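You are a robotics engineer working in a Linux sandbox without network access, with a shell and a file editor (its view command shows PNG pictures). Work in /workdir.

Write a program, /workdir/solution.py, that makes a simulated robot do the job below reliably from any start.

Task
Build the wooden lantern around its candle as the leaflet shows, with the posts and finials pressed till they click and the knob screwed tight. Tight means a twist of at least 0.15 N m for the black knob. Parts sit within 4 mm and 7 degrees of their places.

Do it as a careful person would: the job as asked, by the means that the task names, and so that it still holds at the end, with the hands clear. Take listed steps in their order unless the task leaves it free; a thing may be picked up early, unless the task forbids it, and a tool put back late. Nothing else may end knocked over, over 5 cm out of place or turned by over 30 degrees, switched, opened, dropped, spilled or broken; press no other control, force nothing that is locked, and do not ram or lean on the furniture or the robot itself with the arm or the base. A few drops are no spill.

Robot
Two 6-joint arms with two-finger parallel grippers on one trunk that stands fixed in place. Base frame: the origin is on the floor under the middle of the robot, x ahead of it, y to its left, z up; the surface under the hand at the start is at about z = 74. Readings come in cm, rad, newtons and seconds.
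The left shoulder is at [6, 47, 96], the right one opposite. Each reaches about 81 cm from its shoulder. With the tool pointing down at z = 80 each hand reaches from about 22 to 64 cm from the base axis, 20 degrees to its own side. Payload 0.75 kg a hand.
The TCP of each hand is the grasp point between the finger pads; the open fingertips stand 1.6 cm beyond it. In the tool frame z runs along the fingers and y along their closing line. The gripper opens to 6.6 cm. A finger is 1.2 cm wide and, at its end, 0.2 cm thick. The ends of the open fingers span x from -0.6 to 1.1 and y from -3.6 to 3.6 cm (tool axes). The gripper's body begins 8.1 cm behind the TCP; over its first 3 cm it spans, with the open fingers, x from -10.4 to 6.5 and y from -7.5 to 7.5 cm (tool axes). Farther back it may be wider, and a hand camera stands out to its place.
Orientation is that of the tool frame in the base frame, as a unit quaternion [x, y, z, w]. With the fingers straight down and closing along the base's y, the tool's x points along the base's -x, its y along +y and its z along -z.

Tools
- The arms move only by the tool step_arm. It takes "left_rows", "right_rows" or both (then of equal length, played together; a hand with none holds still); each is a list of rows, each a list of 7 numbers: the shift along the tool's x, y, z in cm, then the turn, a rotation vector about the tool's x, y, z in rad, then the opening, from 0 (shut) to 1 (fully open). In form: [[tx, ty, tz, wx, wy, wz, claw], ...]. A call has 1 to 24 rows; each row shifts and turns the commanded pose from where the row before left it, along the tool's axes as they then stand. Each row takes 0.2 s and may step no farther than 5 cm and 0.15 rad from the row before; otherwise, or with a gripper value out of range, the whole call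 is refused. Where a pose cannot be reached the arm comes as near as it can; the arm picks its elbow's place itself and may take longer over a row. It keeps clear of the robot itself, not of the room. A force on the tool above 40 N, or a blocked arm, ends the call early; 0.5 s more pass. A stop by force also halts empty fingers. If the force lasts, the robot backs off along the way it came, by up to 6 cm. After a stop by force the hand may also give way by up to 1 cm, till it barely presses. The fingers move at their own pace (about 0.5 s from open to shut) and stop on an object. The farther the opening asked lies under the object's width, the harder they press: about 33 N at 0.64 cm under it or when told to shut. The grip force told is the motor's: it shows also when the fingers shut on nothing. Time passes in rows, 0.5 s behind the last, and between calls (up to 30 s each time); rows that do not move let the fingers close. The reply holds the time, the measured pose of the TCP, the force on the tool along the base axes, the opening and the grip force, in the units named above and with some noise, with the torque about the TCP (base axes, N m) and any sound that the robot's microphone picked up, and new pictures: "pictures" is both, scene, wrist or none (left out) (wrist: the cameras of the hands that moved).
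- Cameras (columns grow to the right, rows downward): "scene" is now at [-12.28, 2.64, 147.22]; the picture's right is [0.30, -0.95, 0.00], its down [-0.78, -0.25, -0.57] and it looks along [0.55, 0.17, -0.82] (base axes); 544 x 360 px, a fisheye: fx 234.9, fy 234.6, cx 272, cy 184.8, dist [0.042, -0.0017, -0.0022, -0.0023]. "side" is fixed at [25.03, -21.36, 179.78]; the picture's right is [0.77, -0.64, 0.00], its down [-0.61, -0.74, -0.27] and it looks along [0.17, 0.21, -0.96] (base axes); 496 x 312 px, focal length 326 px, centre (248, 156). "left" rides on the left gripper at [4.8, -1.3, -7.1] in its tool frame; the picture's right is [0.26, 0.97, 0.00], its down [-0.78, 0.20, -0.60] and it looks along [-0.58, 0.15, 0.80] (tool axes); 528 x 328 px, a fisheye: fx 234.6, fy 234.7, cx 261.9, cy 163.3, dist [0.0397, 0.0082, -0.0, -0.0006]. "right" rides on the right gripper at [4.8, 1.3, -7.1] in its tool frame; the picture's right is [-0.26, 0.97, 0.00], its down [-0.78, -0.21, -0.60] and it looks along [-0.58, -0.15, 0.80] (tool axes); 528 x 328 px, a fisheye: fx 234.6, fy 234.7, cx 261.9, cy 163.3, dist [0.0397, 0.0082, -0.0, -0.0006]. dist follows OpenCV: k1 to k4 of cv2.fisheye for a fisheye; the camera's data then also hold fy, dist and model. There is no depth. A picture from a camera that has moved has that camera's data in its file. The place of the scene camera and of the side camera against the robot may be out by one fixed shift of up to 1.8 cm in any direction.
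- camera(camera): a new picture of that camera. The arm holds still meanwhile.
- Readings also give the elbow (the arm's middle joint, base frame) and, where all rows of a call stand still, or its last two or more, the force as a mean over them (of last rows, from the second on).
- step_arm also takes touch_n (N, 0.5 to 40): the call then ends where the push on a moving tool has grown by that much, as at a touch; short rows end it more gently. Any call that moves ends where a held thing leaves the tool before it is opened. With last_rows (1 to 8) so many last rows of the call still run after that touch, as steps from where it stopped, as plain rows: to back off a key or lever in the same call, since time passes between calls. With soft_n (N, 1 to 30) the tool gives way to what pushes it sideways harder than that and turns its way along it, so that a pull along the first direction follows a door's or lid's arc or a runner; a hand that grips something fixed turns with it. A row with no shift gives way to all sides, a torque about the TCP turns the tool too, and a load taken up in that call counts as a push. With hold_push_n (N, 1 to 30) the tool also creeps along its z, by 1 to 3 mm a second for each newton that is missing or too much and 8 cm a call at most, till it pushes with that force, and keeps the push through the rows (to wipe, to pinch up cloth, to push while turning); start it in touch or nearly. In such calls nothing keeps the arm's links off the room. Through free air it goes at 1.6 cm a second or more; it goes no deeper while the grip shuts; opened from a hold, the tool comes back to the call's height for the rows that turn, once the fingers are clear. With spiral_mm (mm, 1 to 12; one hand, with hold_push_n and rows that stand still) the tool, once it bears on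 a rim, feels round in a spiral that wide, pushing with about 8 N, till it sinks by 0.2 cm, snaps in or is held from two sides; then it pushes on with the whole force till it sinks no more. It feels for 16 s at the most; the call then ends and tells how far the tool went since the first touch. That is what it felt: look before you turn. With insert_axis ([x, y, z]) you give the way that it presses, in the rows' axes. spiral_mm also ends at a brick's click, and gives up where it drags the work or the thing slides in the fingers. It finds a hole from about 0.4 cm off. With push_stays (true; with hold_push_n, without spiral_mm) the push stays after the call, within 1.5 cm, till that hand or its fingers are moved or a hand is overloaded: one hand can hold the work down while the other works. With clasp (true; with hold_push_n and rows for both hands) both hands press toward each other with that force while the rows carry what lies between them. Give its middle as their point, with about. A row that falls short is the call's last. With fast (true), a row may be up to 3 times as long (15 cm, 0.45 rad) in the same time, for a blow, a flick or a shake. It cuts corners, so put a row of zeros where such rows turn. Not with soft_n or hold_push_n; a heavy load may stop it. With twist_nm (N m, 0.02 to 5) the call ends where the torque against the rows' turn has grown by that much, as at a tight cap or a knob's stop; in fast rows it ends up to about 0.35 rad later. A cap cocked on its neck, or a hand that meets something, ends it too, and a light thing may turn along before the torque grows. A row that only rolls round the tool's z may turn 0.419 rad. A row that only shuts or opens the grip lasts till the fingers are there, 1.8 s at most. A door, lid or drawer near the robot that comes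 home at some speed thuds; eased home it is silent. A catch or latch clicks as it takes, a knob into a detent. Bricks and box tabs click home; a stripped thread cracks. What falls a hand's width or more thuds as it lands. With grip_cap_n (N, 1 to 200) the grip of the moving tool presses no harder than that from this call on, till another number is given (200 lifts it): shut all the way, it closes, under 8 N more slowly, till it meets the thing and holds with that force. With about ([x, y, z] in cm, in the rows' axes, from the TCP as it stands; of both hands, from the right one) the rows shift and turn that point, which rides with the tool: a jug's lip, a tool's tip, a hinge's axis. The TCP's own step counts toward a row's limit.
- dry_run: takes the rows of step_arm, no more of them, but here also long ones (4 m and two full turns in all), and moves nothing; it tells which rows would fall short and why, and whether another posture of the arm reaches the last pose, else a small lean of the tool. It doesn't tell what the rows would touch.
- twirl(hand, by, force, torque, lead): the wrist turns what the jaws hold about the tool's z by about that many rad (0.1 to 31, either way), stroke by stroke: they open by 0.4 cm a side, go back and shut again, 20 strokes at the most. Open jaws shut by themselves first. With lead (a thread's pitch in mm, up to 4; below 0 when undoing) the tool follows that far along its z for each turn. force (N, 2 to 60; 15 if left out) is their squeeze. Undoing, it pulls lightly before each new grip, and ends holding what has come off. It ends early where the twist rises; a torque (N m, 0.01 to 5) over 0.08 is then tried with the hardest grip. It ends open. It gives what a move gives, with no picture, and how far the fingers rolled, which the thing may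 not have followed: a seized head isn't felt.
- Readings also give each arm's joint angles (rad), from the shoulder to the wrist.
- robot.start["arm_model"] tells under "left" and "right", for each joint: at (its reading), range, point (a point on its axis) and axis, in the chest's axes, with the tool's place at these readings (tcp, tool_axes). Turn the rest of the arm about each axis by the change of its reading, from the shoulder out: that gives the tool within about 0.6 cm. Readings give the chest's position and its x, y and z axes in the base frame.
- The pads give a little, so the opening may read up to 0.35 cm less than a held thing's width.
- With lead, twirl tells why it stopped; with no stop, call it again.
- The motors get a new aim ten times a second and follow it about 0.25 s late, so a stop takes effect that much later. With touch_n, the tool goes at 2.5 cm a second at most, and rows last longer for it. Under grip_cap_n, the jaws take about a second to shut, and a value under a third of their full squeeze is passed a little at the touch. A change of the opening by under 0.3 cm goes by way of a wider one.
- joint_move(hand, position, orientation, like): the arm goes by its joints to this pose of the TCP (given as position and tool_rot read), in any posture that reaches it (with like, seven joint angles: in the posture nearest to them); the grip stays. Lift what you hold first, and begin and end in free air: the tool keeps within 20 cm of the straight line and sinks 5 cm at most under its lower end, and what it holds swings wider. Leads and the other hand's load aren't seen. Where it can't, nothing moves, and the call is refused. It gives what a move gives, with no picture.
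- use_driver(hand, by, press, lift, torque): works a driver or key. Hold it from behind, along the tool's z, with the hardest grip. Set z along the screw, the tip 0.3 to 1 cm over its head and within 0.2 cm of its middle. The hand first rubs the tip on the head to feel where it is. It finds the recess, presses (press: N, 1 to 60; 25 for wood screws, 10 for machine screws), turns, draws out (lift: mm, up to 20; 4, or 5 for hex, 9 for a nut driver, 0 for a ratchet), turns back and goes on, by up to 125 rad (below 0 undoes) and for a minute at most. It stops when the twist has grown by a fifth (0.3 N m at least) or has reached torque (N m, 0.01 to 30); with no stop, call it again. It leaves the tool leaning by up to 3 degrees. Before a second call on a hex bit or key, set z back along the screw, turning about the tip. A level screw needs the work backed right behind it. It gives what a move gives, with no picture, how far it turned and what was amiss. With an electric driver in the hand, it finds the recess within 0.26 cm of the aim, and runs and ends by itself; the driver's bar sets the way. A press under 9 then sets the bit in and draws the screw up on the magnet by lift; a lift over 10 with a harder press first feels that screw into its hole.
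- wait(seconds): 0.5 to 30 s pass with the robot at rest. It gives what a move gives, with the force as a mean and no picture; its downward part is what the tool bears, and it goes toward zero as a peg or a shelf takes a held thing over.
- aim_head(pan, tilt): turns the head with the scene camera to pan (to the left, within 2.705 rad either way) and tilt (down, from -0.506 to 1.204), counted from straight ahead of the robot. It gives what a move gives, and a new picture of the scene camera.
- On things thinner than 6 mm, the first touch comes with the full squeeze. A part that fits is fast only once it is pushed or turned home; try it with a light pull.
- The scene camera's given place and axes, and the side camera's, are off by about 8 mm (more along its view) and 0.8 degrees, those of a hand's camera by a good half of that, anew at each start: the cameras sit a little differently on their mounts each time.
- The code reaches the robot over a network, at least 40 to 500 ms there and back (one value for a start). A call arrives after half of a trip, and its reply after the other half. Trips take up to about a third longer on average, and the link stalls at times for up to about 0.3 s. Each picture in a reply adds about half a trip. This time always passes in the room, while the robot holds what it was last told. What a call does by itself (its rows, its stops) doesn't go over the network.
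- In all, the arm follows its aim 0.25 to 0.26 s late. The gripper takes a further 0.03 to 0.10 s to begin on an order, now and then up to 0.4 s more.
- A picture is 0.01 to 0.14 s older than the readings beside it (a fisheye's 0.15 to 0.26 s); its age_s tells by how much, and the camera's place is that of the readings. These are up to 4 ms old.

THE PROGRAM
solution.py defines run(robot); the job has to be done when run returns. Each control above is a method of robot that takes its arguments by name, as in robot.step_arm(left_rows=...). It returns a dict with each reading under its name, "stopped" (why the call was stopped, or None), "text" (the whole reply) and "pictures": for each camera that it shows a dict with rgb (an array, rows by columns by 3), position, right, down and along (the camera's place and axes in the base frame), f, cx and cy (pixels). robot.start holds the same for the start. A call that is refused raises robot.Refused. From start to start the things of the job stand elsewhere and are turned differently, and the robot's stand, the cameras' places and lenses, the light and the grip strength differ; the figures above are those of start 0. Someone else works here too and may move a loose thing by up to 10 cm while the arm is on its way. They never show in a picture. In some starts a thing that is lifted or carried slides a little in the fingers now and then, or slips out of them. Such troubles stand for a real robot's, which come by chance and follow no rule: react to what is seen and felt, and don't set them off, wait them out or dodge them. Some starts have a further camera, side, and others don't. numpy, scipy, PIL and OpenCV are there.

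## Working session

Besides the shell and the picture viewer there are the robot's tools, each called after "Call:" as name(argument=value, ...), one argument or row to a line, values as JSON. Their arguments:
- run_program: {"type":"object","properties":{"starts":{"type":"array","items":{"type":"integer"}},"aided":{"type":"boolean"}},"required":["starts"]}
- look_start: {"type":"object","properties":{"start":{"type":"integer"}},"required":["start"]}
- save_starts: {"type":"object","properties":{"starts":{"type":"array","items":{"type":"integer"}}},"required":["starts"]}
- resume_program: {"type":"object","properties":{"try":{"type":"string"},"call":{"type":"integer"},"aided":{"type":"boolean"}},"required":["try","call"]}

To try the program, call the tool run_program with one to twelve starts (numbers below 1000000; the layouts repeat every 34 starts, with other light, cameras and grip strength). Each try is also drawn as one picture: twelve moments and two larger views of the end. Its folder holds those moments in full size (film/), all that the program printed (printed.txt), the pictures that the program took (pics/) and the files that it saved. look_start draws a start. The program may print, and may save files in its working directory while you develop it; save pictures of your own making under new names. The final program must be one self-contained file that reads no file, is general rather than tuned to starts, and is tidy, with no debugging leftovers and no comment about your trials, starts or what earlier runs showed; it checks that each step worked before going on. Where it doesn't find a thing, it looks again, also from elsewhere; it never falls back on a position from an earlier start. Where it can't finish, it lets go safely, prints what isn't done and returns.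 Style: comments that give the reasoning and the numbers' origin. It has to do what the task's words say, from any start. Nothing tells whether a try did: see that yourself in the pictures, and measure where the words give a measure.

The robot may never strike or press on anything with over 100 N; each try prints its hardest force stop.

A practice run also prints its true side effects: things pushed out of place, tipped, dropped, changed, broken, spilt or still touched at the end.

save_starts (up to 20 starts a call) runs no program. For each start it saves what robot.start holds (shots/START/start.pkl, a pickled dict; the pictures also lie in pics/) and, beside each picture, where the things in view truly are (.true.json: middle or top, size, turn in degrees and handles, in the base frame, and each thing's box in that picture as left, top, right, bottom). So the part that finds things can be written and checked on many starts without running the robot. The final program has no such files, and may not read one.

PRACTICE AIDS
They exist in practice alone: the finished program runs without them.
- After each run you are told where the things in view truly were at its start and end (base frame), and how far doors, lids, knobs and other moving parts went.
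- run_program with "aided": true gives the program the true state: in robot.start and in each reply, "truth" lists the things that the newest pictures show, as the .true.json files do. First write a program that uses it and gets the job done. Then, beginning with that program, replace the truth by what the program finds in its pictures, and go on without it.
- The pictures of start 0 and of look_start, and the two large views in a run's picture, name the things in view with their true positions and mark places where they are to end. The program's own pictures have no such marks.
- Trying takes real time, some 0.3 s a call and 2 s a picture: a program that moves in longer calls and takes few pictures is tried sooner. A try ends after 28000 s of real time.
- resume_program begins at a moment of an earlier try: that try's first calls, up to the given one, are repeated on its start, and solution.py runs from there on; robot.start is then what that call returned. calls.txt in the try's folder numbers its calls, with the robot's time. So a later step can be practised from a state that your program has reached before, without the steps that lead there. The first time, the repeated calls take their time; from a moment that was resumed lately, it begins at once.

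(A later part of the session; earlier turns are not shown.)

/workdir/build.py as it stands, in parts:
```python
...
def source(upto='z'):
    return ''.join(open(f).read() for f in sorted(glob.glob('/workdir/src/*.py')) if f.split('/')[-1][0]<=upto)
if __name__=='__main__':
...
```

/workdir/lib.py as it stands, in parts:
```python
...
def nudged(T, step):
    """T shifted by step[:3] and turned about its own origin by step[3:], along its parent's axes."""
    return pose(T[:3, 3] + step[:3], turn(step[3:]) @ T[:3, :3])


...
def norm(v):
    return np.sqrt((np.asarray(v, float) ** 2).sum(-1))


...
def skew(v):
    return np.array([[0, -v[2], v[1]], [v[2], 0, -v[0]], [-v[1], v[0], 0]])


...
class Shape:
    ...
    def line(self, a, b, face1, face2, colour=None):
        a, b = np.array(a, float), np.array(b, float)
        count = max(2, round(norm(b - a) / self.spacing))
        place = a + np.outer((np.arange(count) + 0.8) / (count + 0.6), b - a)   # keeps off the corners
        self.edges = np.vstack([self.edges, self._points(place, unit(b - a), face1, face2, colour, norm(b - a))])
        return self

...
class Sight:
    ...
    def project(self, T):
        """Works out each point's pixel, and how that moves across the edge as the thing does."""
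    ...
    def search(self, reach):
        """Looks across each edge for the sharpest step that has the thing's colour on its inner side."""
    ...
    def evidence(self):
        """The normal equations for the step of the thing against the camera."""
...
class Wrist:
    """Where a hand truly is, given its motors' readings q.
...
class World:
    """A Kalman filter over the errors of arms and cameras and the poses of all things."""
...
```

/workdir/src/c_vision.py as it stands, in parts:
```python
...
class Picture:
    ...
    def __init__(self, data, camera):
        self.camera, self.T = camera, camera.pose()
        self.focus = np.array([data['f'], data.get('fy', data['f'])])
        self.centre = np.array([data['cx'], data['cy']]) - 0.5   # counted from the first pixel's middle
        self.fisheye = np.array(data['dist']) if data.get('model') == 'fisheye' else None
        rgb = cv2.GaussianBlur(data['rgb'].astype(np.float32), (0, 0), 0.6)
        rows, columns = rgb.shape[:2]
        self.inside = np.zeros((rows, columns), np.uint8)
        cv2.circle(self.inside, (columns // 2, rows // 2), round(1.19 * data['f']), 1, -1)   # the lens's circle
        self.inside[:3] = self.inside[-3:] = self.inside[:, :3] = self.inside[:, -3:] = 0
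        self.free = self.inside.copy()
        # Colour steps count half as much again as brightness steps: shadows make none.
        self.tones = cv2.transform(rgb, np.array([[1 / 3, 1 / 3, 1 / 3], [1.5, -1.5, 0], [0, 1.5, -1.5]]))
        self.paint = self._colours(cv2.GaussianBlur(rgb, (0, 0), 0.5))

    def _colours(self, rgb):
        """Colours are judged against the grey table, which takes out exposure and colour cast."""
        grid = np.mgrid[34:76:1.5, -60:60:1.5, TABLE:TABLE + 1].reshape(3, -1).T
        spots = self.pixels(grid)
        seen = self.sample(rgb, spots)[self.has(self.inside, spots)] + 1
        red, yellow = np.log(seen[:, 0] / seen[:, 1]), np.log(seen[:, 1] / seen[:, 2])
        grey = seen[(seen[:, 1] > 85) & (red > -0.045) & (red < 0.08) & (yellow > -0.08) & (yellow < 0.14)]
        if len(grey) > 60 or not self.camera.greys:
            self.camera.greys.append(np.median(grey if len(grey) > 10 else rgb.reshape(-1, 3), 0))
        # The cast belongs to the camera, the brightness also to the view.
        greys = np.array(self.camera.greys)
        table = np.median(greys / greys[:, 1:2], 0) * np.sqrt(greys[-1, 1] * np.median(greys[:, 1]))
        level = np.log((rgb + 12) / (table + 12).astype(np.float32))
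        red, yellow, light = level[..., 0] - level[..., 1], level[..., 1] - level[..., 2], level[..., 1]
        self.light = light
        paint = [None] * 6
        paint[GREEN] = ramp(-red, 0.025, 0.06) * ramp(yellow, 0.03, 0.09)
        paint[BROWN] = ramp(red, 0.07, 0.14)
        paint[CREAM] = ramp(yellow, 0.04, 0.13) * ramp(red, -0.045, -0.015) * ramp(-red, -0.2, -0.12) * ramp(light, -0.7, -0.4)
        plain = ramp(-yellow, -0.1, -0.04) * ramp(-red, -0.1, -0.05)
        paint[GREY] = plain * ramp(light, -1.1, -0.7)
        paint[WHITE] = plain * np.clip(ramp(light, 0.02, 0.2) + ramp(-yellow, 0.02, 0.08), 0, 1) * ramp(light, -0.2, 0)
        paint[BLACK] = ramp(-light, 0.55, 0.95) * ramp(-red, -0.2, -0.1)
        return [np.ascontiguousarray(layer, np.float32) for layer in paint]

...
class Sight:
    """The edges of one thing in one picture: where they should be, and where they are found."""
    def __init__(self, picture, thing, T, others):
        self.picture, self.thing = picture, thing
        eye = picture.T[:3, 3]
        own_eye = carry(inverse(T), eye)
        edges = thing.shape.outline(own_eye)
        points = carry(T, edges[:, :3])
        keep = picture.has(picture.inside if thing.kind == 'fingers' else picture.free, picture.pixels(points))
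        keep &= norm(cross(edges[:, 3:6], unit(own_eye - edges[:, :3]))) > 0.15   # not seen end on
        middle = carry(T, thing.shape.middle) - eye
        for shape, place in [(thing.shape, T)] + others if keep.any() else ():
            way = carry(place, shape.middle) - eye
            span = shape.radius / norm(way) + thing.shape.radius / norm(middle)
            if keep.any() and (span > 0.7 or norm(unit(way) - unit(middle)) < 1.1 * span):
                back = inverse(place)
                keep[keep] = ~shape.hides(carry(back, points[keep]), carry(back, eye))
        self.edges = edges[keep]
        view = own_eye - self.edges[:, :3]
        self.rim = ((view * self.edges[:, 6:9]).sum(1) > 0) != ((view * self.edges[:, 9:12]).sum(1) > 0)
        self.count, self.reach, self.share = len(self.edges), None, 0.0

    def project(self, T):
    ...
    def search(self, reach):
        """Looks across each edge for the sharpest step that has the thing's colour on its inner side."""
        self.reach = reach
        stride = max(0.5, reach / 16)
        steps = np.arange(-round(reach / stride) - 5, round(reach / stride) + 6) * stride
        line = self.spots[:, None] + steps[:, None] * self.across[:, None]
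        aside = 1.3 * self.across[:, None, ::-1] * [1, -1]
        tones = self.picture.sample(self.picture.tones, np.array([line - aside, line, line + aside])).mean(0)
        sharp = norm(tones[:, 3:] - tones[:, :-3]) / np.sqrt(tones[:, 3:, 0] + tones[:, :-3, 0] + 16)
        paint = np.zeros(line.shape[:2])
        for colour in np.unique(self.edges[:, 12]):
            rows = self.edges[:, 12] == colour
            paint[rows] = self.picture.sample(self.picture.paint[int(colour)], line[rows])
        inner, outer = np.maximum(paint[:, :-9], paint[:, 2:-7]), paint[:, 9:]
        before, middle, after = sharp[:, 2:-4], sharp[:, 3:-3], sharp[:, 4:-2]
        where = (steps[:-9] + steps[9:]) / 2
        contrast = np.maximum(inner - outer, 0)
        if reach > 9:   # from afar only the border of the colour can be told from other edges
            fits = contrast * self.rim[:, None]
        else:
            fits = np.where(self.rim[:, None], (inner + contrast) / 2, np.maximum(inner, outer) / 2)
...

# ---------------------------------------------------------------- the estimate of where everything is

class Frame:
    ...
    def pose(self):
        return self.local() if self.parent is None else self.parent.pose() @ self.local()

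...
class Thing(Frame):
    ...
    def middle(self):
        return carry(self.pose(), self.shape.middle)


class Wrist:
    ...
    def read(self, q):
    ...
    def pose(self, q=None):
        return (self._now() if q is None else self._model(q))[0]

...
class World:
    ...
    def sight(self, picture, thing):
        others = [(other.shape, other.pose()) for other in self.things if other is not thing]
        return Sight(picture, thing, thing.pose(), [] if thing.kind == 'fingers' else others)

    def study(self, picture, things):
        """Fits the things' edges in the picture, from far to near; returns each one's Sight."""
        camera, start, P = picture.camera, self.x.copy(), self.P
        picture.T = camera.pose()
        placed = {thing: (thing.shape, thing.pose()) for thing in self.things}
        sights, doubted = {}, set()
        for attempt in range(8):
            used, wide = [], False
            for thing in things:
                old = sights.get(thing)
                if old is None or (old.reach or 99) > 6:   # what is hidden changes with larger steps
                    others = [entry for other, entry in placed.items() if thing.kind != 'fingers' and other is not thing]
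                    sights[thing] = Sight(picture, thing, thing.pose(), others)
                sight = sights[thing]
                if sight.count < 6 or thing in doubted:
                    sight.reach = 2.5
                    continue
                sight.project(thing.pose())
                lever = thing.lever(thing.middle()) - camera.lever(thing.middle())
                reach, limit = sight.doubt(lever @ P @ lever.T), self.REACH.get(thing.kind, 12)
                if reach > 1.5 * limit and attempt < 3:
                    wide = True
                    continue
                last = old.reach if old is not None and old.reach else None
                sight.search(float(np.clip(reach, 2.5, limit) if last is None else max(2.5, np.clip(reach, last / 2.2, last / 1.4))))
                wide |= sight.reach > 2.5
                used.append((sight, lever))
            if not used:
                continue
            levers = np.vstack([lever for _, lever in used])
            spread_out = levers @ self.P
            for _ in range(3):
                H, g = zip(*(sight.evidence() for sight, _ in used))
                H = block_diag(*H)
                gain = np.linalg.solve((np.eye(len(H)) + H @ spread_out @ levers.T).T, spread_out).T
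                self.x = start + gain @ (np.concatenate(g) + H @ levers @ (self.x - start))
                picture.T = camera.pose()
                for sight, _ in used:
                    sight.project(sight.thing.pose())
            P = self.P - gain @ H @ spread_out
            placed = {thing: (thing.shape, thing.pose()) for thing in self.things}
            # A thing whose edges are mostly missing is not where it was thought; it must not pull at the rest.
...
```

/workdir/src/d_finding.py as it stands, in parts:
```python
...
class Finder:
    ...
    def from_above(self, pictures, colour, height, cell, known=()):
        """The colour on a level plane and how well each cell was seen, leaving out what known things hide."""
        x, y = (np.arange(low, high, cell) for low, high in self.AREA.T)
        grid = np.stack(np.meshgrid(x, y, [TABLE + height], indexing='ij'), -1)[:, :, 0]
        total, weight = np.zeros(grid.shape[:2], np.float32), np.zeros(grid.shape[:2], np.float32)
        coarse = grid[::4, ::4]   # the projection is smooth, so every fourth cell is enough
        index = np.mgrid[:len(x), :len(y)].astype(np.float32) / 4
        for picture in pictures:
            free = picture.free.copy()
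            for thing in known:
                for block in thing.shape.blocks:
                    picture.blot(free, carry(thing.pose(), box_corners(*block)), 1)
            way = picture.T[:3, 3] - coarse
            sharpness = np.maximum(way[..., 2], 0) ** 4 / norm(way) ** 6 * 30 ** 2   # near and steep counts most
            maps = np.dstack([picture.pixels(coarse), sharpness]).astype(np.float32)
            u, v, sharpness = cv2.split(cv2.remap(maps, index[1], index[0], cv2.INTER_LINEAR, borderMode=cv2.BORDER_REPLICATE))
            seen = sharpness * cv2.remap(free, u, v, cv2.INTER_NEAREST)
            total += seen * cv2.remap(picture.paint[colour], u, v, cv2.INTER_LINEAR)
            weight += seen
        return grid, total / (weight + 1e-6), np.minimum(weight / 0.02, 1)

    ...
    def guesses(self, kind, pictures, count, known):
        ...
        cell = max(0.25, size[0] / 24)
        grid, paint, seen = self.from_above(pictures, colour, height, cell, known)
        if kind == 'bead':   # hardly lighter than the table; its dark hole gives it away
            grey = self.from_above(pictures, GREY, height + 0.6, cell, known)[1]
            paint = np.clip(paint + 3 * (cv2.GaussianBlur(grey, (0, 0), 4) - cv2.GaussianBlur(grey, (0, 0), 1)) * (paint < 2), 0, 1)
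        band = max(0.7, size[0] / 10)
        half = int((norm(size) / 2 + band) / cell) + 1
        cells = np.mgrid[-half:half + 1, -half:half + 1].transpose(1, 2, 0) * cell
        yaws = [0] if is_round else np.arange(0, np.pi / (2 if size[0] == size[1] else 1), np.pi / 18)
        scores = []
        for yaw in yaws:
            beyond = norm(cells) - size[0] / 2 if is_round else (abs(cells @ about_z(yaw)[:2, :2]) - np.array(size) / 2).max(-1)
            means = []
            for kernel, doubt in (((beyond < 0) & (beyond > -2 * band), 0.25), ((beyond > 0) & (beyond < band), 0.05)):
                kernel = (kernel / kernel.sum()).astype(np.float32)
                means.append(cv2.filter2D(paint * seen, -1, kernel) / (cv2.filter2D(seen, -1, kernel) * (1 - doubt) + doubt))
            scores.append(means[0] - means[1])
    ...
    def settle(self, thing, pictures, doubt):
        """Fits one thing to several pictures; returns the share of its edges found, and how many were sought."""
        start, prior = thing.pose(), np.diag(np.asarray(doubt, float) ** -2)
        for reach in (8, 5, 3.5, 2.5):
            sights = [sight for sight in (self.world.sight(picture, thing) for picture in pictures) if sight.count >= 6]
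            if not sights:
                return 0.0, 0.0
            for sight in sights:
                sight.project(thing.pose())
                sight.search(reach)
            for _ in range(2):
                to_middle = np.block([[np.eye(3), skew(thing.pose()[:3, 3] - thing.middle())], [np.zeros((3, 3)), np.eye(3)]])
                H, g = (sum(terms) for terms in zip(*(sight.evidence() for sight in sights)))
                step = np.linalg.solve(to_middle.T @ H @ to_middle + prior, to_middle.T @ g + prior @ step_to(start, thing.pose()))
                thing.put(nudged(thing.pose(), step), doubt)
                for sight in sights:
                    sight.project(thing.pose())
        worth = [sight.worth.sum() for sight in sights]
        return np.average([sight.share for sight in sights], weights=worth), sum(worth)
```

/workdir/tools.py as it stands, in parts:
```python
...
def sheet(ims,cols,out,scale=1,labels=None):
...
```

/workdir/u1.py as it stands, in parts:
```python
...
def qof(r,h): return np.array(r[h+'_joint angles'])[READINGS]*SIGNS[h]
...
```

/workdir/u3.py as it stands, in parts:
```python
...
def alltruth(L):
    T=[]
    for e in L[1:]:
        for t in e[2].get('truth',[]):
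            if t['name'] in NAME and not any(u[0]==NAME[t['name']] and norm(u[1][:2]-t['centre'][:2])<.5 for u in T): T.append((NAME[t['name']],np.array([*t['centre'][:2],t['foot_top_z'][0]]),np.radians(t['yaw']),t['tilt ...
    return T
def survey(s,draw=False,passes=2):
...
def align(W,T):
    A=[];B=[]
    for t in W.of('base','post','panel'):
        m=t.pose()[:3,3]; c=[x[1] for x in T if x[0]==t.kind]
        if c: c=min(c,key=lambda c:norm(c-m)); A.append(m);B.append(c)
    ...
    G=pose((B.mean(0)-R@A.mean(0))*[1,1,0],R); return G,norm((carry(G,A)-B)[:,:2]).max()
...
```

View /workdir/v/a.png

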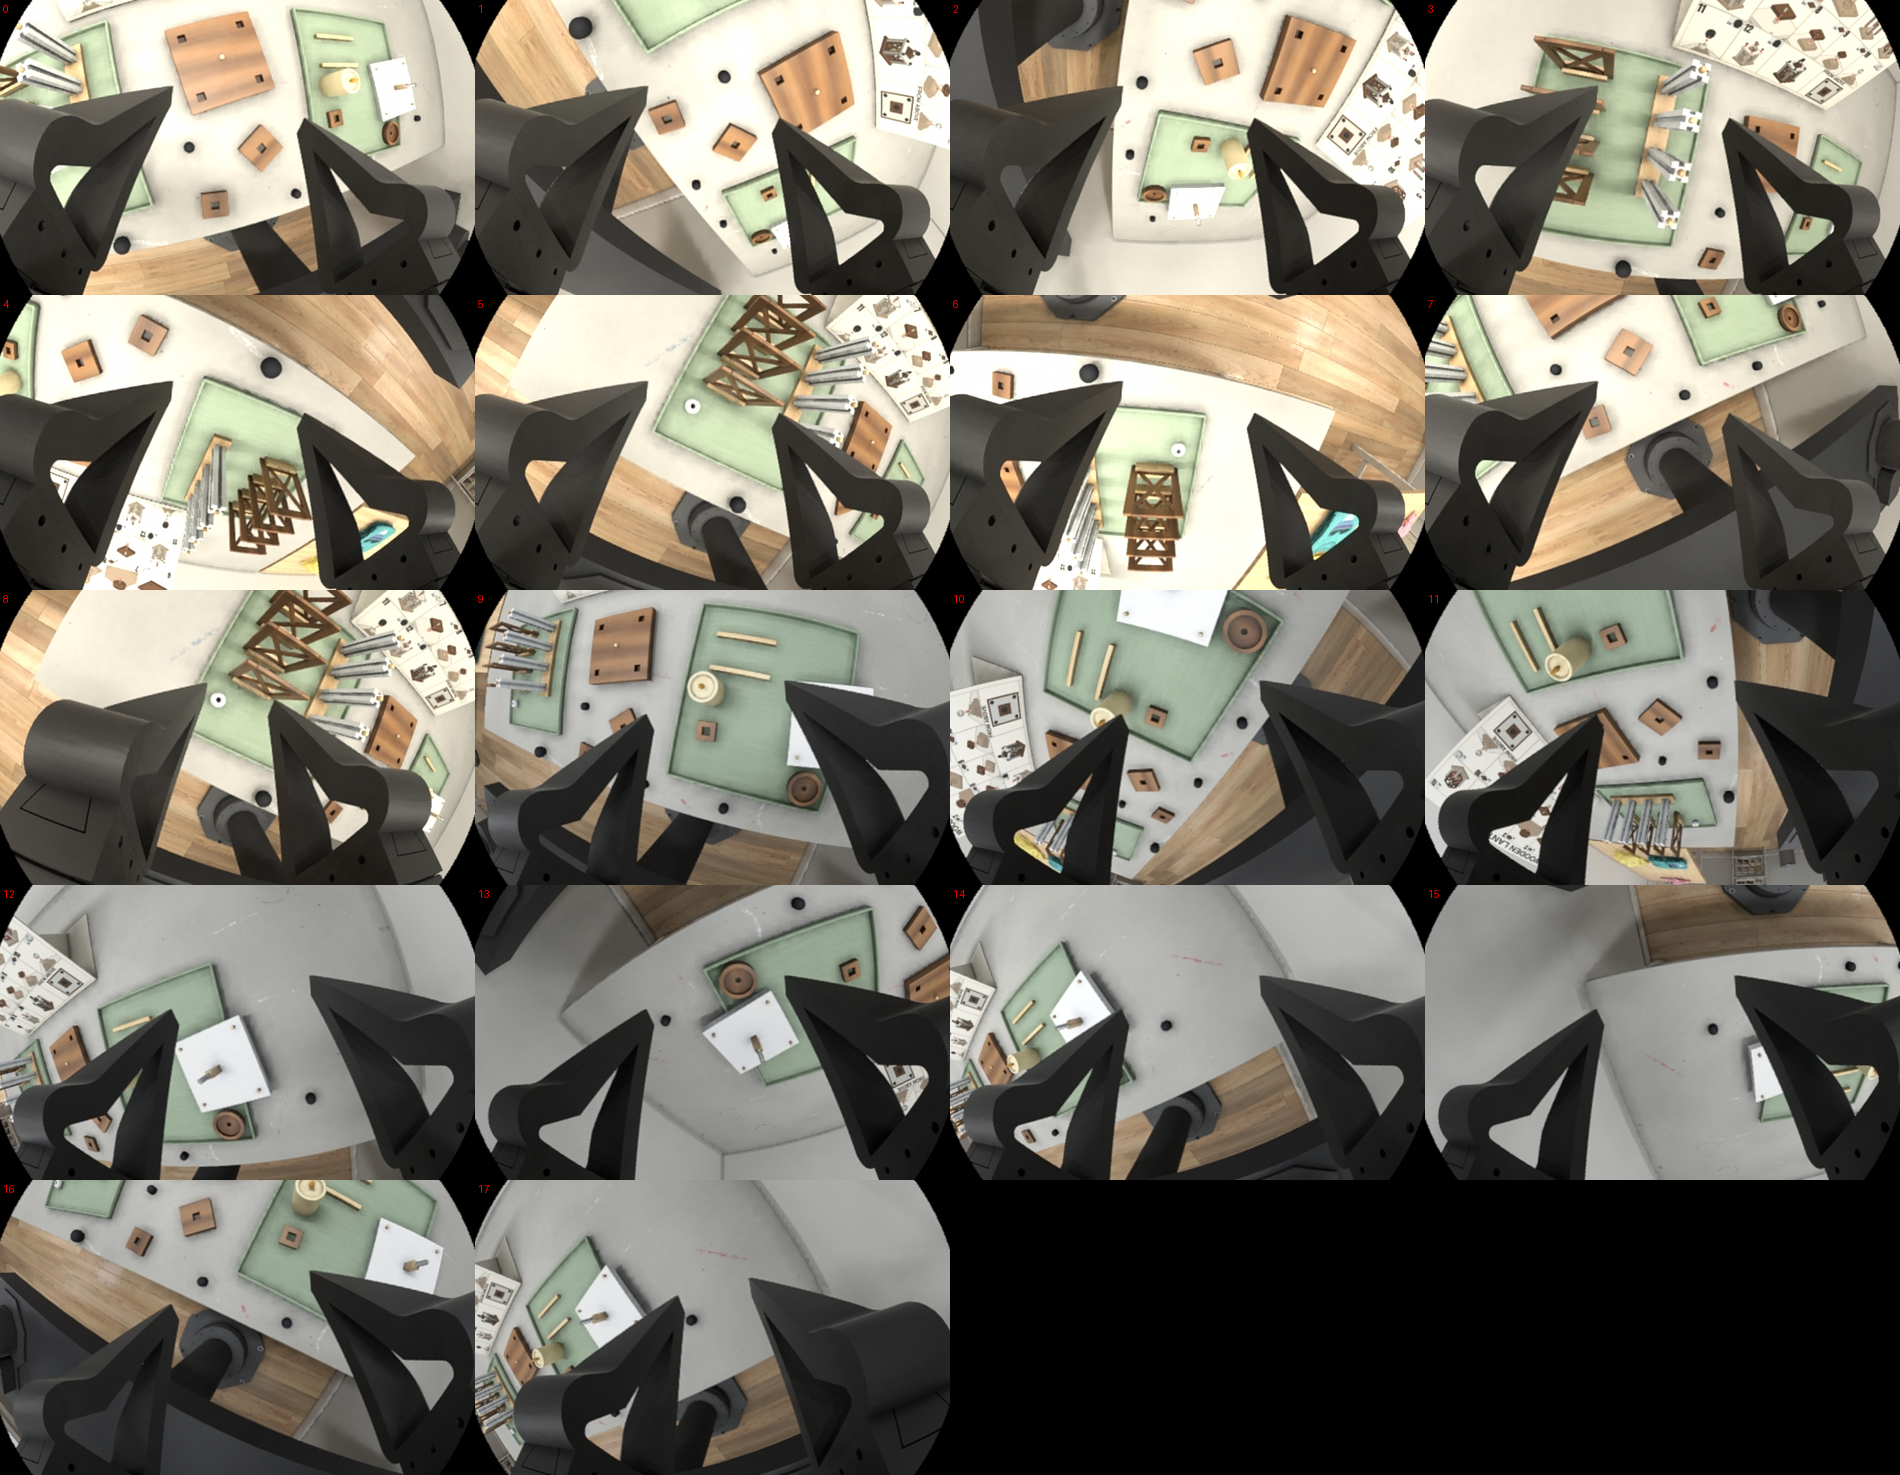

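```bash
cd /workdir; export OMP_NUM_THREADS=1 OPENBLAS_NUM_THREADS=1; python - <<'E'
import re
def sub(f,a,b,n=1):
    s=open(f).read(); assert s.count(a)>=1,(f,a); open(f,'w').write(s.replace(a,b) if n==0 else s.replace(a,b,n))
f='src/c_vision.py'
sub(f,"""        self.tones = cv2.transform(rgb, np.array([[1 / 3, 1 / 3, 1 / 3], [1.5, -1.5, 0], [0, 1.5, -1.5]]))
""","""        tones = cv2.transform(rgb, np.array([[1 / 3, 1 / 3, 1 / 3], [1.5, -1.5, 0], [0, 1.5, -1.5]]))
        self.tones = (tones * 64).astype(np.int16)   # whole numbers save memory
""")
sub(f,"        self.light = light\n","")
sub(f,"return [np.ascontiguousarray(layer, np.float32) for layer in paint]","return [(layer * 255).astype(np.uint8) for layer in paint]")
sub(f,"np.array([line - aside, line, line + aside])).mean(0)","np.array([line - aside, line, line + aside])).mean(0) / 64")
sub(f,"self.picture.paint[int(colour)], line[rows])","self.picture.paint[int(colour)], line[rows]) / 255")
sub(f,'''    def study(self, picture, things):
        """Fits the things' edges in the picture, from far to near; returns each one's Sight."""
        camera, start, P = picture.camera, self.x.copy(), self.P
        picture.T''','''    def study(self, picture, things):
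        """Improves the estimate from one picture; returns each thing's Sight.

        While the camera's own pose is in doubt the fit may catch the wrong edges; it then begins
        anew from other likely poses, and the best fit counts.
        """
        start, lever = self.x.copy(), picture.camera.lever(picture.T[:3, 3])[3:]
        wobble = lever @ self.P @ lever.T
        tries = 7 if self.lost(picture, things) else 1
        pull = self.P @ lever.T @ np.linalg.inv(np.linalg.cholesky(wobble)).T
        fits = []
        for k, kick in enumerate([np.zeros(3), *np.eye(3), *-np.eye(3)][:tries]):
            self.x = start + 1.3 * pull @ kick
            P, sights = self._fit(picture, things, start)
            fits.append((agreement(sights.values()), k, self.x, P, sights))
            if fits[-1][0] > 0.62:
                break
        share, _, x, P, sights = max(fits)
        self.x, self.P = (start, self.P) if tries > 1 and share < 0.35 else (x, P)
        picture.T = picture.camera.pose()
        return sights

    def lost(self, picture, things):
        """Whether even the best known of the things may lie 10 px from where it is expected."""
        doubts = []
        for thing in things:
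            lever = (thing.lever(thing.middle()) - picture.camera.lever(thing.middle()))[:3]
            doubts.append(np.sqrt(np.trace(lever @ self.P @ lever.T)) / norm(thing.middle() - picture.T[:3, 3]))
        return 2.5 * min(doubts) * picture.focus[0] > 10

    def _fit(self, picture, things, start):
        """Fits the things' edges, from far to near."""
        camera, P = picture.camera, self.P
        picture.T''')
sub(f,"""        if not used:
            self.x, P = start, self.P
            picture.T = camera.pose()
        self.P = (P + P.T) / 2
        return sights""","""        if not used:
            self.x, P = start, self.P
        return (P + P.T) / 2, sights""")
sub(f,"        self.count, self.reach, self.share = len(self.edges), None, 0.0\n","        self.count, self.reach, self.share, self.worth = len(self.edges), None, 0.0, np.zeros(0)\n")
sub(f,"""# ---------------------------------------------------------------- the estimate""",'''def agreement(sights):
    """The share of all the edges sought that were found in their places."""
    return sum(s.share * s.worth.sum() for s in sights) / (sum(s.worth.sum() for s in sights) + 1e-9)


# ---------------------------------------------------------------- the estimate''')
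f='src/d_finding.py'
sub(f,"total += seen * cv2.remap(picture.paint[colour], u, v, cv2.INTER_LINEAR)","total += seen * cv2.remap(picture.paint[colour], u, v, cv2.INTER_LINEAR) / 255")
sub(f,"yaws = [0] if is_round else np.arange(0, np.pi / (2 if size[0] == size[1] else 1), np.pi / 18)","yaws = [0] if is_round else np.radians(np.arange(-30, 31, 5) if kind == 'tray' else np.arange(-45, 45, 10))")
sub(f,"""        worth = [sight.worth.sum() for sight in sights]
        return np.average([sight.share for sight in sights], weights=worth), sum(worth)""","""        return agreement(sights), sum(sight.worth.sum() for sight in sights)""")
E
cat > sub.py <<'E'
def sub(f,a,b,n=1):
    f=f if '/' in f or f.endswith('.py') else __import__('glob').glob('/workdir/src/'+f+'_*.py')[0]
    s=open(f).read(); assert s.count(a)>=1,(f,a); assert n==0 or s.count(a)==n,(f,a,s.count(a)); open(f,'w').write(s.replace(a,b))
E
(python u3.py 1 34 35 36 37 38 39 & python u3.py 1 40 41 42 43 44 45; wait) 2>&1
```

```text
40 [0.7 0.9 0.8 0.8 0.8 0.8 0.8 0.8 0.8 0.8 0.9 0.8 0.8 0.8 0.5 0.9 0.8 0.7]
   max err 0.08 fin [array([0.16, 0.05, 0.1 ]), array([0.08, 0.04, 0.08])] rack [0.19 0.11] [ 0.05 -0.04] 6.8
41 [0.8 0.9 0.8 0.8 0.9 0.8 0.9 0.9 0.9 0.9 0.9 0.8 0.7 0.8 0.8 1.  0.8 0.8]
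   max err 0.04 fin [array([ 0.02, -0.05, -0.08]), array([-0.06, -0.07,  0.08])] rack [0.07 0.08] [ 0.05 -0.12] 6.6
42 [0.9 0.9 0.9 0.9 0.9 0.9 0.9 0.9 0.9 0.8 0.8 0.8 0.9 0.9 0.9 0.8 0.9 0.9]
   max err 0.08 fin [array([ 0.04,  0.04, -0.1 ]), array([ 0.05,  0.06, -0.23])] rack [0.24 0.02] [0.11 0.18] 6.0
43 [0.9 0.9 0.9 0.9 0.8 0.9 0.9 0.9 0.9 0.8 0.9 0.8 0.8 0.8 0.8 0.7 0.9 0.8]
   max err 0.08 fin [array([0.06, 0.02, 0.11]), array([-0.02,  0.01,  0.13])] rack [ 0.36 -0.01] [0.08 0.06] 6.1
44 [0.8 0.4 0.3 0.8 0.3 0.7 0.6 0.8 0.7 0.8 0.9 0.8 0.7 0.8 0.7 1.  0.8 0.7]
   max err 0.23 fin [array([0.44, 0.22, 0.13]), array([-0.  ,  0.06, -0.11])] rack [0.17 0.2 ] [-0.06  0.06] 6.5
45 [0.9 0.9 0.9 0.8 0.9 0.8 0.9 0.9 0.8 0.8 0.9 0.8 0.9 0.9 0.7 0.9 0.9 0.7]
   max err 0.06 fin [array([ 0.04, -0.02,  0.03]), array([ 0.06,  0.05, -0.12])] rack [0.22 0.06] [ 0.02 -0.05] 6.2
34 [0.8 0.6 0.7 0.4 0.7 0.5 0.7 0.6 0.4 0.8 0.8 0.8 0.6 0.8 0.8 1.  0.9 0.8]
   max err 0.23 fin [array([-0.01, -0.05, -0.03]), array([-0.02,  0.  , -0.05])] rack [0.04 0.09] [-0.    0.13] 7.0
35 [0.8 1.  0.9 0.8 0.8 0.8 0.8 0.9 0.8 0.8 0.7 0.8 0.8 0.9 0.7 0.9 0.8 0.7]
   max err 0.08 fin [array([ 0.05,  0.06, -0.09]), array([ 0.2 , -0.03, -0.35])] rack [0.21 0.08] [0.07 0.03] 6.3
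36 [0.8 0.9 0.8 0.9 0.9 0.7 0.9 0.8 0.8 0.9 0.8 0.8 0.6 0.8 0.7 1.  0.8 0.7]
   max err 0.08 fin [array([ 0.1 ,  0.04, -0.09]), array([ 0.07,  0.04, -0.12])] rack [0.1  0.09] [ 0.07 -0.22] 6.3
37 [0.8 0.6 0.9 0.8 0.8 0.8 0.8 0.7 0.8 0.8 0.9 0.8 0.9 0.8 0.7 0.6 0.8 0.8]
   max err 0.12 fin [array([0.11, 0.03, 0.1 ]), array([ 0.07,  0.1 , -0.16])] rack [0.47 0.18] [0.06 0.03] 6.7
38 [0.8 0.7 0.8 0.7 0.7 0.7 1.  0.8 0.7 0.8 0.9 0.8 0.7 0.6 0.7 0.5 0.8 0.7]
   max err 0.09 fin [array([ 0.1 , -0.04,  0.04]), array([-0.06,  0.06, -0.18])] rack [0.05 0.01] [0. 0.] 7.2
39 [0.8 0.8 0.7 0.8 0.9 0.8 0.8 0.8 0.8 0.8 0.8 0.8 0.7 0.8 0.7 1.  0.8 0.7]
   max err 0.07 fin [array([0.08, 0.02, 0.03]), array([ 0.03,  0.07, -0.22])] rack [0.26 0.03] [0.01 0.01] 6.7
```

```bash
cd /workdir; export OMP_NUM_THREADS=1 OPENBLAS_NUM_THREADS=1; cat > u9.py <<'E'
from u3 import *
old=World._fit
def fit(self,p,things,start):
    P,S=old(self,p,things,start)
    if things[0].kind!='fingers': print(round(agreement(S.values()),2),self.lost(p,things),' '.join(f'{t.kind[:3]}{s.share:.1f}' for t,s in S.items() if s.count>5),'\n    ',self.x[:9]*1e3,self.x[9:12],self.x[20:23],self.x[26:29])
    return P,S
World._fit=fit
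L,W,F,wr,cam,fin,shots,ims=survey(int(sys.argv[1]),True,2)
E
python u9.py 44 | awk 'NR<=16 || (NR>38 && NR<50)'
```

```text
0.87 True tra0.9 tra0.7 bas1.0 
     [0. 0. 0. 0. 0. 0. 0. 0. 0.] [0. 0. 0.] [0. 0. 0.] [0. 0. 0.]
0.76 True tra0.8 tra0.6 bas1.0 rac0.9 sti0.0 pos0.9 pos0.9 pos0.7 pos0.9 pan0.7 
     [ -5.71   0.97  -2.25 -26.61  19.58 -17.37   1.38  -1.75   0.16] [ 0.2  -0.25  0.34] [0.07 0.07 0.09] [ 0.06  0.01 -0.03]
0.45 False tra0.4 tra0.4 bas0.5 rac0.4 pos0.4 pan0.2 pos0.2 pos0.6 pos0.6 
     [  8.58   1.92  -1.88 -45.96  14.75  18.07   0.51  -2.33   1.28] [ 0.05 -0.36  0.12] [0.4  0.22 0.22] [0.37 0.17 0.07]
0.32 False tra0.0 tra0.2 bas0.6 rac0.0 sti0.1 pos0.4 pos0.4 pos0.1 
     [ 10.18   1.82  -0.94 -38.91  16.47  19.87  -1.58  -2.07   0.6 ] [ 0.04 -0.44  0.07] [0.35 0.22 0.27] [0.31 0.2  0.13]
0.81 False tra0.9 tra0.6 rac0.9 pos0.5 pan0.9 pos0.8 pan0.8 pos1.0 pan0.8 pan0.9 
     [ 14.64   1.66   0.93 -43.03  16.46  27.19  -3.5   -1.     1.04] [ 0.01 -0.52 -0.02] [0.41 0.24 0.2 ] [0.38 0.23 0.05]
0.33 False tra0.5 bas0.4 rac0.6 pan0.3 pan0.3 pan0.1 pan0.2 
     [ 12.99   0.3    0.01 -40.74  11.39  24.49   3.32  -2.02  -0.19] [-0.02 -0.49  0.19] [0.43 0.19 0.12] [ 0.39  0.19 -0.02]
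0.69 False tra1.0 tra0.0 rac1.0 pan0.6 pan0.7 pos0.6 pan0.7 pos0.4 pan0.6 
     [ 15.45   0.97   2.85 -40.83   7.5   28.08   6.12  -3.89  -0.64] [-0.07 -0.53  0.4 ] [0.43 0.18 0.15] [0.39 0.18 0.01]
0.54 False tra0.3 bas0.4 pan0.7 pan0.8 pan0.7 pan0.8 
     [ 17.15  -4.79   1.55 -42.78  10.15  31.66   9.13  -1.78   0.42] [-0.07 -0.55  0.31] [0.46 0.21 0.27] [0.41 0.21 0.12]
44 [0.8 0.4 0.3 0.8 0.3 0.7 0.6 0.8 0.7 0.8 0.9 0.8 0.7 0.8 0.7 1.  0.8 0.7]
0.76 True tra0.8 tra0.6 bas1.0 rac0.9 sti0.0 pos0.9 pos0.9 pos0.6 pos1.0 pan0.7 
     [ 12.37  -0.84  -1.26 -43.53  12.69  31.23   9.33  -3.22   1.34] [-0.05 -0.16  0.47] [0.49 0.23 0.28] [0.46 0.23 0.12]
0.46 False tra0.3 tra0.6 bas0.3 rac0.3 pos0.4 pos0.3 pos0.6 pos0.6 
     [ 16.1   -1.23  -1.12 -49.86   8.21  41.41  10.25  -2.45   1.7 ] [-0.13 -0.12  0.43] [0.63 0.27 0.31] [0.58 0.28 0.14]
0.35 False tra0.2 tra0.3 bas0.6 rac0.0 sti0.1 pos0.4 pos0.4 pos0.1 
     [ 15.54  -1.88  -0.51 -46.54   7.81  41.71   8.99  -1.88   1.67] [-0.14 -0.14  0.39] [0.61 0.28 0.33] [0.55 0.31 0.16]
0.8 False tra0.9 tra0.6 rac0.6 pos0.5 pan0.9 pos0.9 pan0.8 pos1.0 pan0.8 pan0.9 
     [ 13.78  -3.19   1.17 -46.48   8.35  37.28   7.13  -0.89   1.43] [-0.08 -0.14  0.3 ] [0.6  0.29 0.34] [0.54 0.3  0.17]
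0.33 False tra0.6 bas0.3 rac0.2 pan0.2 pan0.3 pan0.3 pan0.2 
     [ 11.54  -3.84   0.18 -43.43   5.84  32.88  10.58  -1.17   1.4 ] [-0.08 -0.11  0.4 ] [0.59 0.24 0.29] [0.52 0.25 0.13]
```

```bash
cd /workdir; export OMP_NUM_THREADS=1 OPENBLAS_NUM_THREADS=1; cat > u9.py <<'E'
from u3 import *
old=World._fit
def fit(self,p,things,start):
    P,S=old(self,p,things,start)
    if things[0].kind!='fingers': print(round(agreement(S.values()),2),' '.join(f'{t.kind[:3]}{s.share:.1f}' for t,s in S.items() if s.count>5),'\n    ',self.x[:9]*1e3,self.x[9:12],'rest',self.x[14:17],self.x[17:20]*1e3,'cam',self.x[20:23],self.x[23:26]*1e3)
    return P,S
World._fit=fit
Wrist.WANDER=np.array([.3]*3+[.015]*3)
L,W,F,wr,cam,fin,shots,ims=survey(int(sys.argv[1]),True,1)
sheet(ims[1:7],2,'v/a.png',.9)
E
python u9.py 44 | awk 'NR<=20'
```

```text
0.87 tra0.9 tra0.7 bas1.0 
     [0. 0. 0. 0. 0. 0. 0. 0. 0.] [0. 0. 0.] rest [0. 0. 0.] [0. 0. 0.] cam [0. 0. 0.] [0. 0. 0.]
0.77 tra0.8 tra0.6 bas1.0 rac1.0 sti0.0 pos0.9 pos0.8 pos0.5 pos1.0 pan0.7 
     [ -5.8    0.87  -1.84 -25.4   12.87 -15.63   1.24  -1.43   0.11] [ 0.15 -0.21  0.25] rest [ 0.05 -0.08  0.05] [2.   6.82 1.18] cam [0.05 0.07 0.09] [-1.26  2.02 -5.5 ]
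0.83 tra0.4 tra0.8 bas1.0 rac0.9 pos0.9 pos0.8 pos0.9 pos0.8 
     [ -1.15   0.98  -1.99 -41.21  12.56   0.41   1.1   -1.63   0.09] [ 0.15 -0.31  0.25] rest [-0.04 -0.15 -0.02] [-6.79  6.56  0.82] cam [-0.02  0.    0.11] [-3.27 -0.07 -8.2 ]
0.72 tra0.8 tra0.5 bas1.0 rac1.0 sti0.1 pos0.8 pos0.8 pos0.6 
     [  1.06   1.53  -2.6  -41.72   9.84   4.51   1.86  -2.04   0.16] [ 0.15 -0.36  0.27] rest [ 0.05 -0.14 -0.05] [-5.43  0.47  0.07] cam [-0.06 -0.02  0.1 ] [-4.1 -0.3 -9.3]
0.72 tra0.9 tra0.7 rac0.8 pos0.5 pan0.8 pos0.6 pan0.6 pos0.8 pan0.4 pan0.8 
     [  4.18   1.83  -2.74 -40.39  12.24   9.27   2.38  -1.77   0.48] [ 0.13 -0.44  0.31] rest [-0.12  0.05 -0.05] [ 3.41  7.6  -0.03] cam [-0.06  0.    0.08] [-4.08 -0.75 -9.24]
0.8 tra0.9 bas1.0 rac0.9 pan0.8 pan0.7 pan0.5 pan0.8 
     [  5.95   1.51  -2.7  -43.82  10.71  13.65   2.7   -1.3    0.82] [ 0.13 -0.49  0.27] rest [-0.08 -0.11 -0.05] [-7.21 -2.05  0.32] cam [ 0.02 -0.02  0.07] [-3.39 -1.08 -9.16]
0.56 tra0.6 tra0.0 rac0.7 pan0.6 pan0.6 pos0.7 pan0.4 pos0.5 pan0.6 
     [  9.12  -0.32  -1.23 -43.32  11.63  17.99   2.85  -0.46   0.91] [ 0.11 -0.58  0.29] rest [-0.23 -0.15  0.11] [5.28 6.36 0.25] cam [0.01 0.01 0.05] [-3.42 -1.14 -8.84]
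0.53 tra0.5 tra0.0 rac0.7 pan0.6 pan0.7 pos0.8 pan0.4 pos0.5 pan0.6 
     [  8.54  -0.05  -0.9  -43.03  12.63  17.01   1.44   0.03   0.92] [ 0.13 -0.58  0.23] rest [-0.18 -0.15  0.03] [ 5.26  5.37 -0.09] cam [ 0.01 -0.    0.06] [-3.39 -1.1  -8.83]
0.55 tra0.6 tra0.0 rac0.7 pan0.6 pan0.6 pos0.7 pan0.4 pos0.5 pan0.6 
     [  8.99  -0.23  -1.32 -43.3   11.67  17.84   2.94  -0.54   0.92] [ 0.11 -0.58  0.3 ] rest [-0.21 -0.16  0.13] [5.63 7.26 0.24] cam [0.01 0.01 0.05] [-3.4  -1.15 -8.83]
0.54 tra0.6 rac0.7 pan0.7 pan0.4 pos0.6 pan0.4 pos0.4 pan0.6 
     [  8.63   0.81  -1.65 -43.28  12.39  16.57   2.2   -0.65   0.99] [ 0.12 -0.57  0.28] rest [-0.18 -0.09  0.09] [2.62 9.37 2.64] cam [ 0.01 -0.    0.06] [-3.38 -1.22 -8.83]
```

```bash
cd /workdir; export OMP_NUM_THREADS=1 OPENBLAS_NUM_THREADS=1; cat > u10.py <<'E'
from u3 import *
Wrist.WANDER=np.array([.25]*3+[.012]*3)
out=[]
for s in map(int,sys.argv[2:]):
    L,W,F,wr,cam,fin,shots,ims=survey(s,False,2); T=alltruth(L); G,e=align(W,T); print(e)
    prev={h:qof(L[0][2],h) for h in HANDS}; way={}
    for e in L[1:]:
        for h in HANDS:
            if h+'_rows' in e[1]:
                q=qof(e[2],h); way.setdefault(q.tobytes(),q-prev[h]); prev[h]=q
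    for p in shots:
        # refit the picture's pose alone against the final things
        for reach in (5,3,2.5):
            H=np.zeros((6,6));g=np.zeros(6); S=[]
            for t in W.things:
                x=W.sight(p,t)
                if x.count<6: continue
                x.project(t.pose()); x.search(reach); a,b=x.evidence()
                if x.share<.3 and reach<5: continue
                A=-np.block([[np.eye(3),skew(p.T[:3,3]-t.middle())],[np.zeros((3,3)),np.eye(3)]]); H+=A.T@a@A; g+=A.T@b; S.append(x)
            p.T=nudged(p.T,np.linalg.solve(H+np.diag(np.repeat([.3,.01],3)**-2.),g))
        out.append(dict(s=s,h=p.h,q=p.q,T=G@p.T,H=H,share=agreement(S),way=way[p.q.tobytes()],cam=cam[p.h].nominal))
pickle.dump(out,open(f'v/poses{sys.argv[1]}.pkl','wb'))
E
(python u10.py 0 34 35 36 37 38 39 & python u10.py 1 40 41 42 43 44 45; wait) 2>&1 | grep -v '^0'
```

```text
40 [0.8 0.9 0.8 0.8 0.8 0.8 0.7 0.9 0.8 0.9 0.9 0.8 0.7 0.8 0.7 0.9 0.8 0.8]
40 [0.8 0.9 0.8 0.7 0.9 0.7 0.8 0.9 0.7 0.8 0.9 0.7 0.8 0.8 0.7 0.9 0.8 0.8]
41 [0.8 0.9 0.8 0.8 0.9 0.8 0.9 0.9 0.8 0.9 0.9 0.8 0.7 0.8 0.9 1.  0.8 0.8]
41 [0.8 0.9 0.8 0.8 0.9 0.8 0.9 0.9 0.9 0.9 0.9 0.8 0.7 0.8 0.9 1.  0.8 0.9]
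42 [0.9 0.9 0.9 0.8 0.8 0.9 0.9 0.9 0.9 0.8 0.8 0.8 0.9 0.9 0.9 0.8 0.9 0.9]
42 [0.9 0.9 0.9 0.8 0.9 0.9 0.9 0.9 0.9 0.8 0.8 0.8 0.9 0.9 0.9 0.8 0.9 0.9]
43 [0.9 0.9 0.9 0.9 0.8 0.8 0.8 0.9 0.9 0.8 0.9 0.8 0.8 0.8 0.8 0.7 0.9 0.8]
43 [0.9 0.9 0.9 0.9 0.8 0.9 0.8 0.9 0.9 0.8 1.  0.8 0.8 0.8 0.8 0.7 0.9 0.8]
44 [0.8 0.8 0.7 0.8 0.9 0.6 0.7 0.8 0.7 0.8 0.9 0.8 0.7 0.8 0.7 1.  0.8 0.8]
44 [0.8 0.8 0.7 0.8 0.8 0.6 0.8 0.8 0.7 0.8 0.9 0.8 0.7 0.8 0.8 1.  0.8 0.8]
45 [0.9 0.9 0.9 0.8 0.9 0.8 0.9 0.9 0.8 0.8 0.8 0.8 0.9 0.9 0.7 0.9 0.9 0.7]
45 [0.9 0.9 0.9 0.8 0.9 0.8 0.9 0.9 0.8 0.8 0.9 0.8 0.9 0.9 0.7 0.9 0.9 0.7]
34 [0.8 0.6 0.8 0.6 0.8 0.8 0.8 0.7 0.8 0.8 0.9 0.8 0.6 0.8 0.8 1.  0.9 0.9]
34 [0.8 0.8 0.9 0.8 0.9 0.9 0.9 0.8 0.9 0.8 0.9 0.8 0.7 0.8 0.8 1.  0.9 0.8]
35 [0.8 1.  0.9 0.8 0.9 0.8 0.8 0.9 0.8 0.8 0.7 0.8 0.8 0.8 0.7 0.8 0.9 0.7]
35 [0.8 1.  0.9 0.8 0.9 0.8 0.8 0.9 0.8 0.8 0.7 0.8 0.8 0.9 0.7 0.8 0.9 0.7]
36 [0.8 0.9 0.8 0.9 0.9 0.8 0.9 0.9 0.8 0.9 0.8 0.8 0.6 0.8 0.7 1.  0.8 0.7]
36 [0.9 0.9 0.8 0.9 0.9 0.8 0.9 0.9 0.8 0.8 0.8 0.8 0.7 0.8 0.7 1.  0.8 0.7]
37 [0.7 0.8 0.8 0.7 0.8 0.7 0.7 0.8 0.7 0.8 0.8 0.8 0.9 0.8 0.7 0.7 0.9 0.8]
37 [0.9 0.8 0.9 0.8 0.8 0.7 0.8 0.8 0.7 0.9 0.9 0.8 0.8 0.9 0.7 0.7 0.9 0.8]
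38 [0.8 0.8 0.8 0.8 0.8 0.8 1.  0.8 0.8 0.8 0.9 0.7 0.7 0.7 0.7 0.6 0.8 0.7]
38 [0.8 0.9 0.8 0.8 0.7 0.8 0.8 0.8 0.8 0.8 1.  0.8 0.8 0.6 0.7 0.5 0.7 0.7]
39 [0.8 0.8 0.7 0.8 0.9 0.8 0.8 0.8 0.7 0.8 0.8 0.8 0.8 0.8 0.7 1.  0.8 0.8]
39 [0.8 0.8 0.7 0.8 0.9 0.8 0.8 0.8 0.7 0.8 0.8 0.8 0.7 0.8 0.8 1.  0.8 0.8]
```

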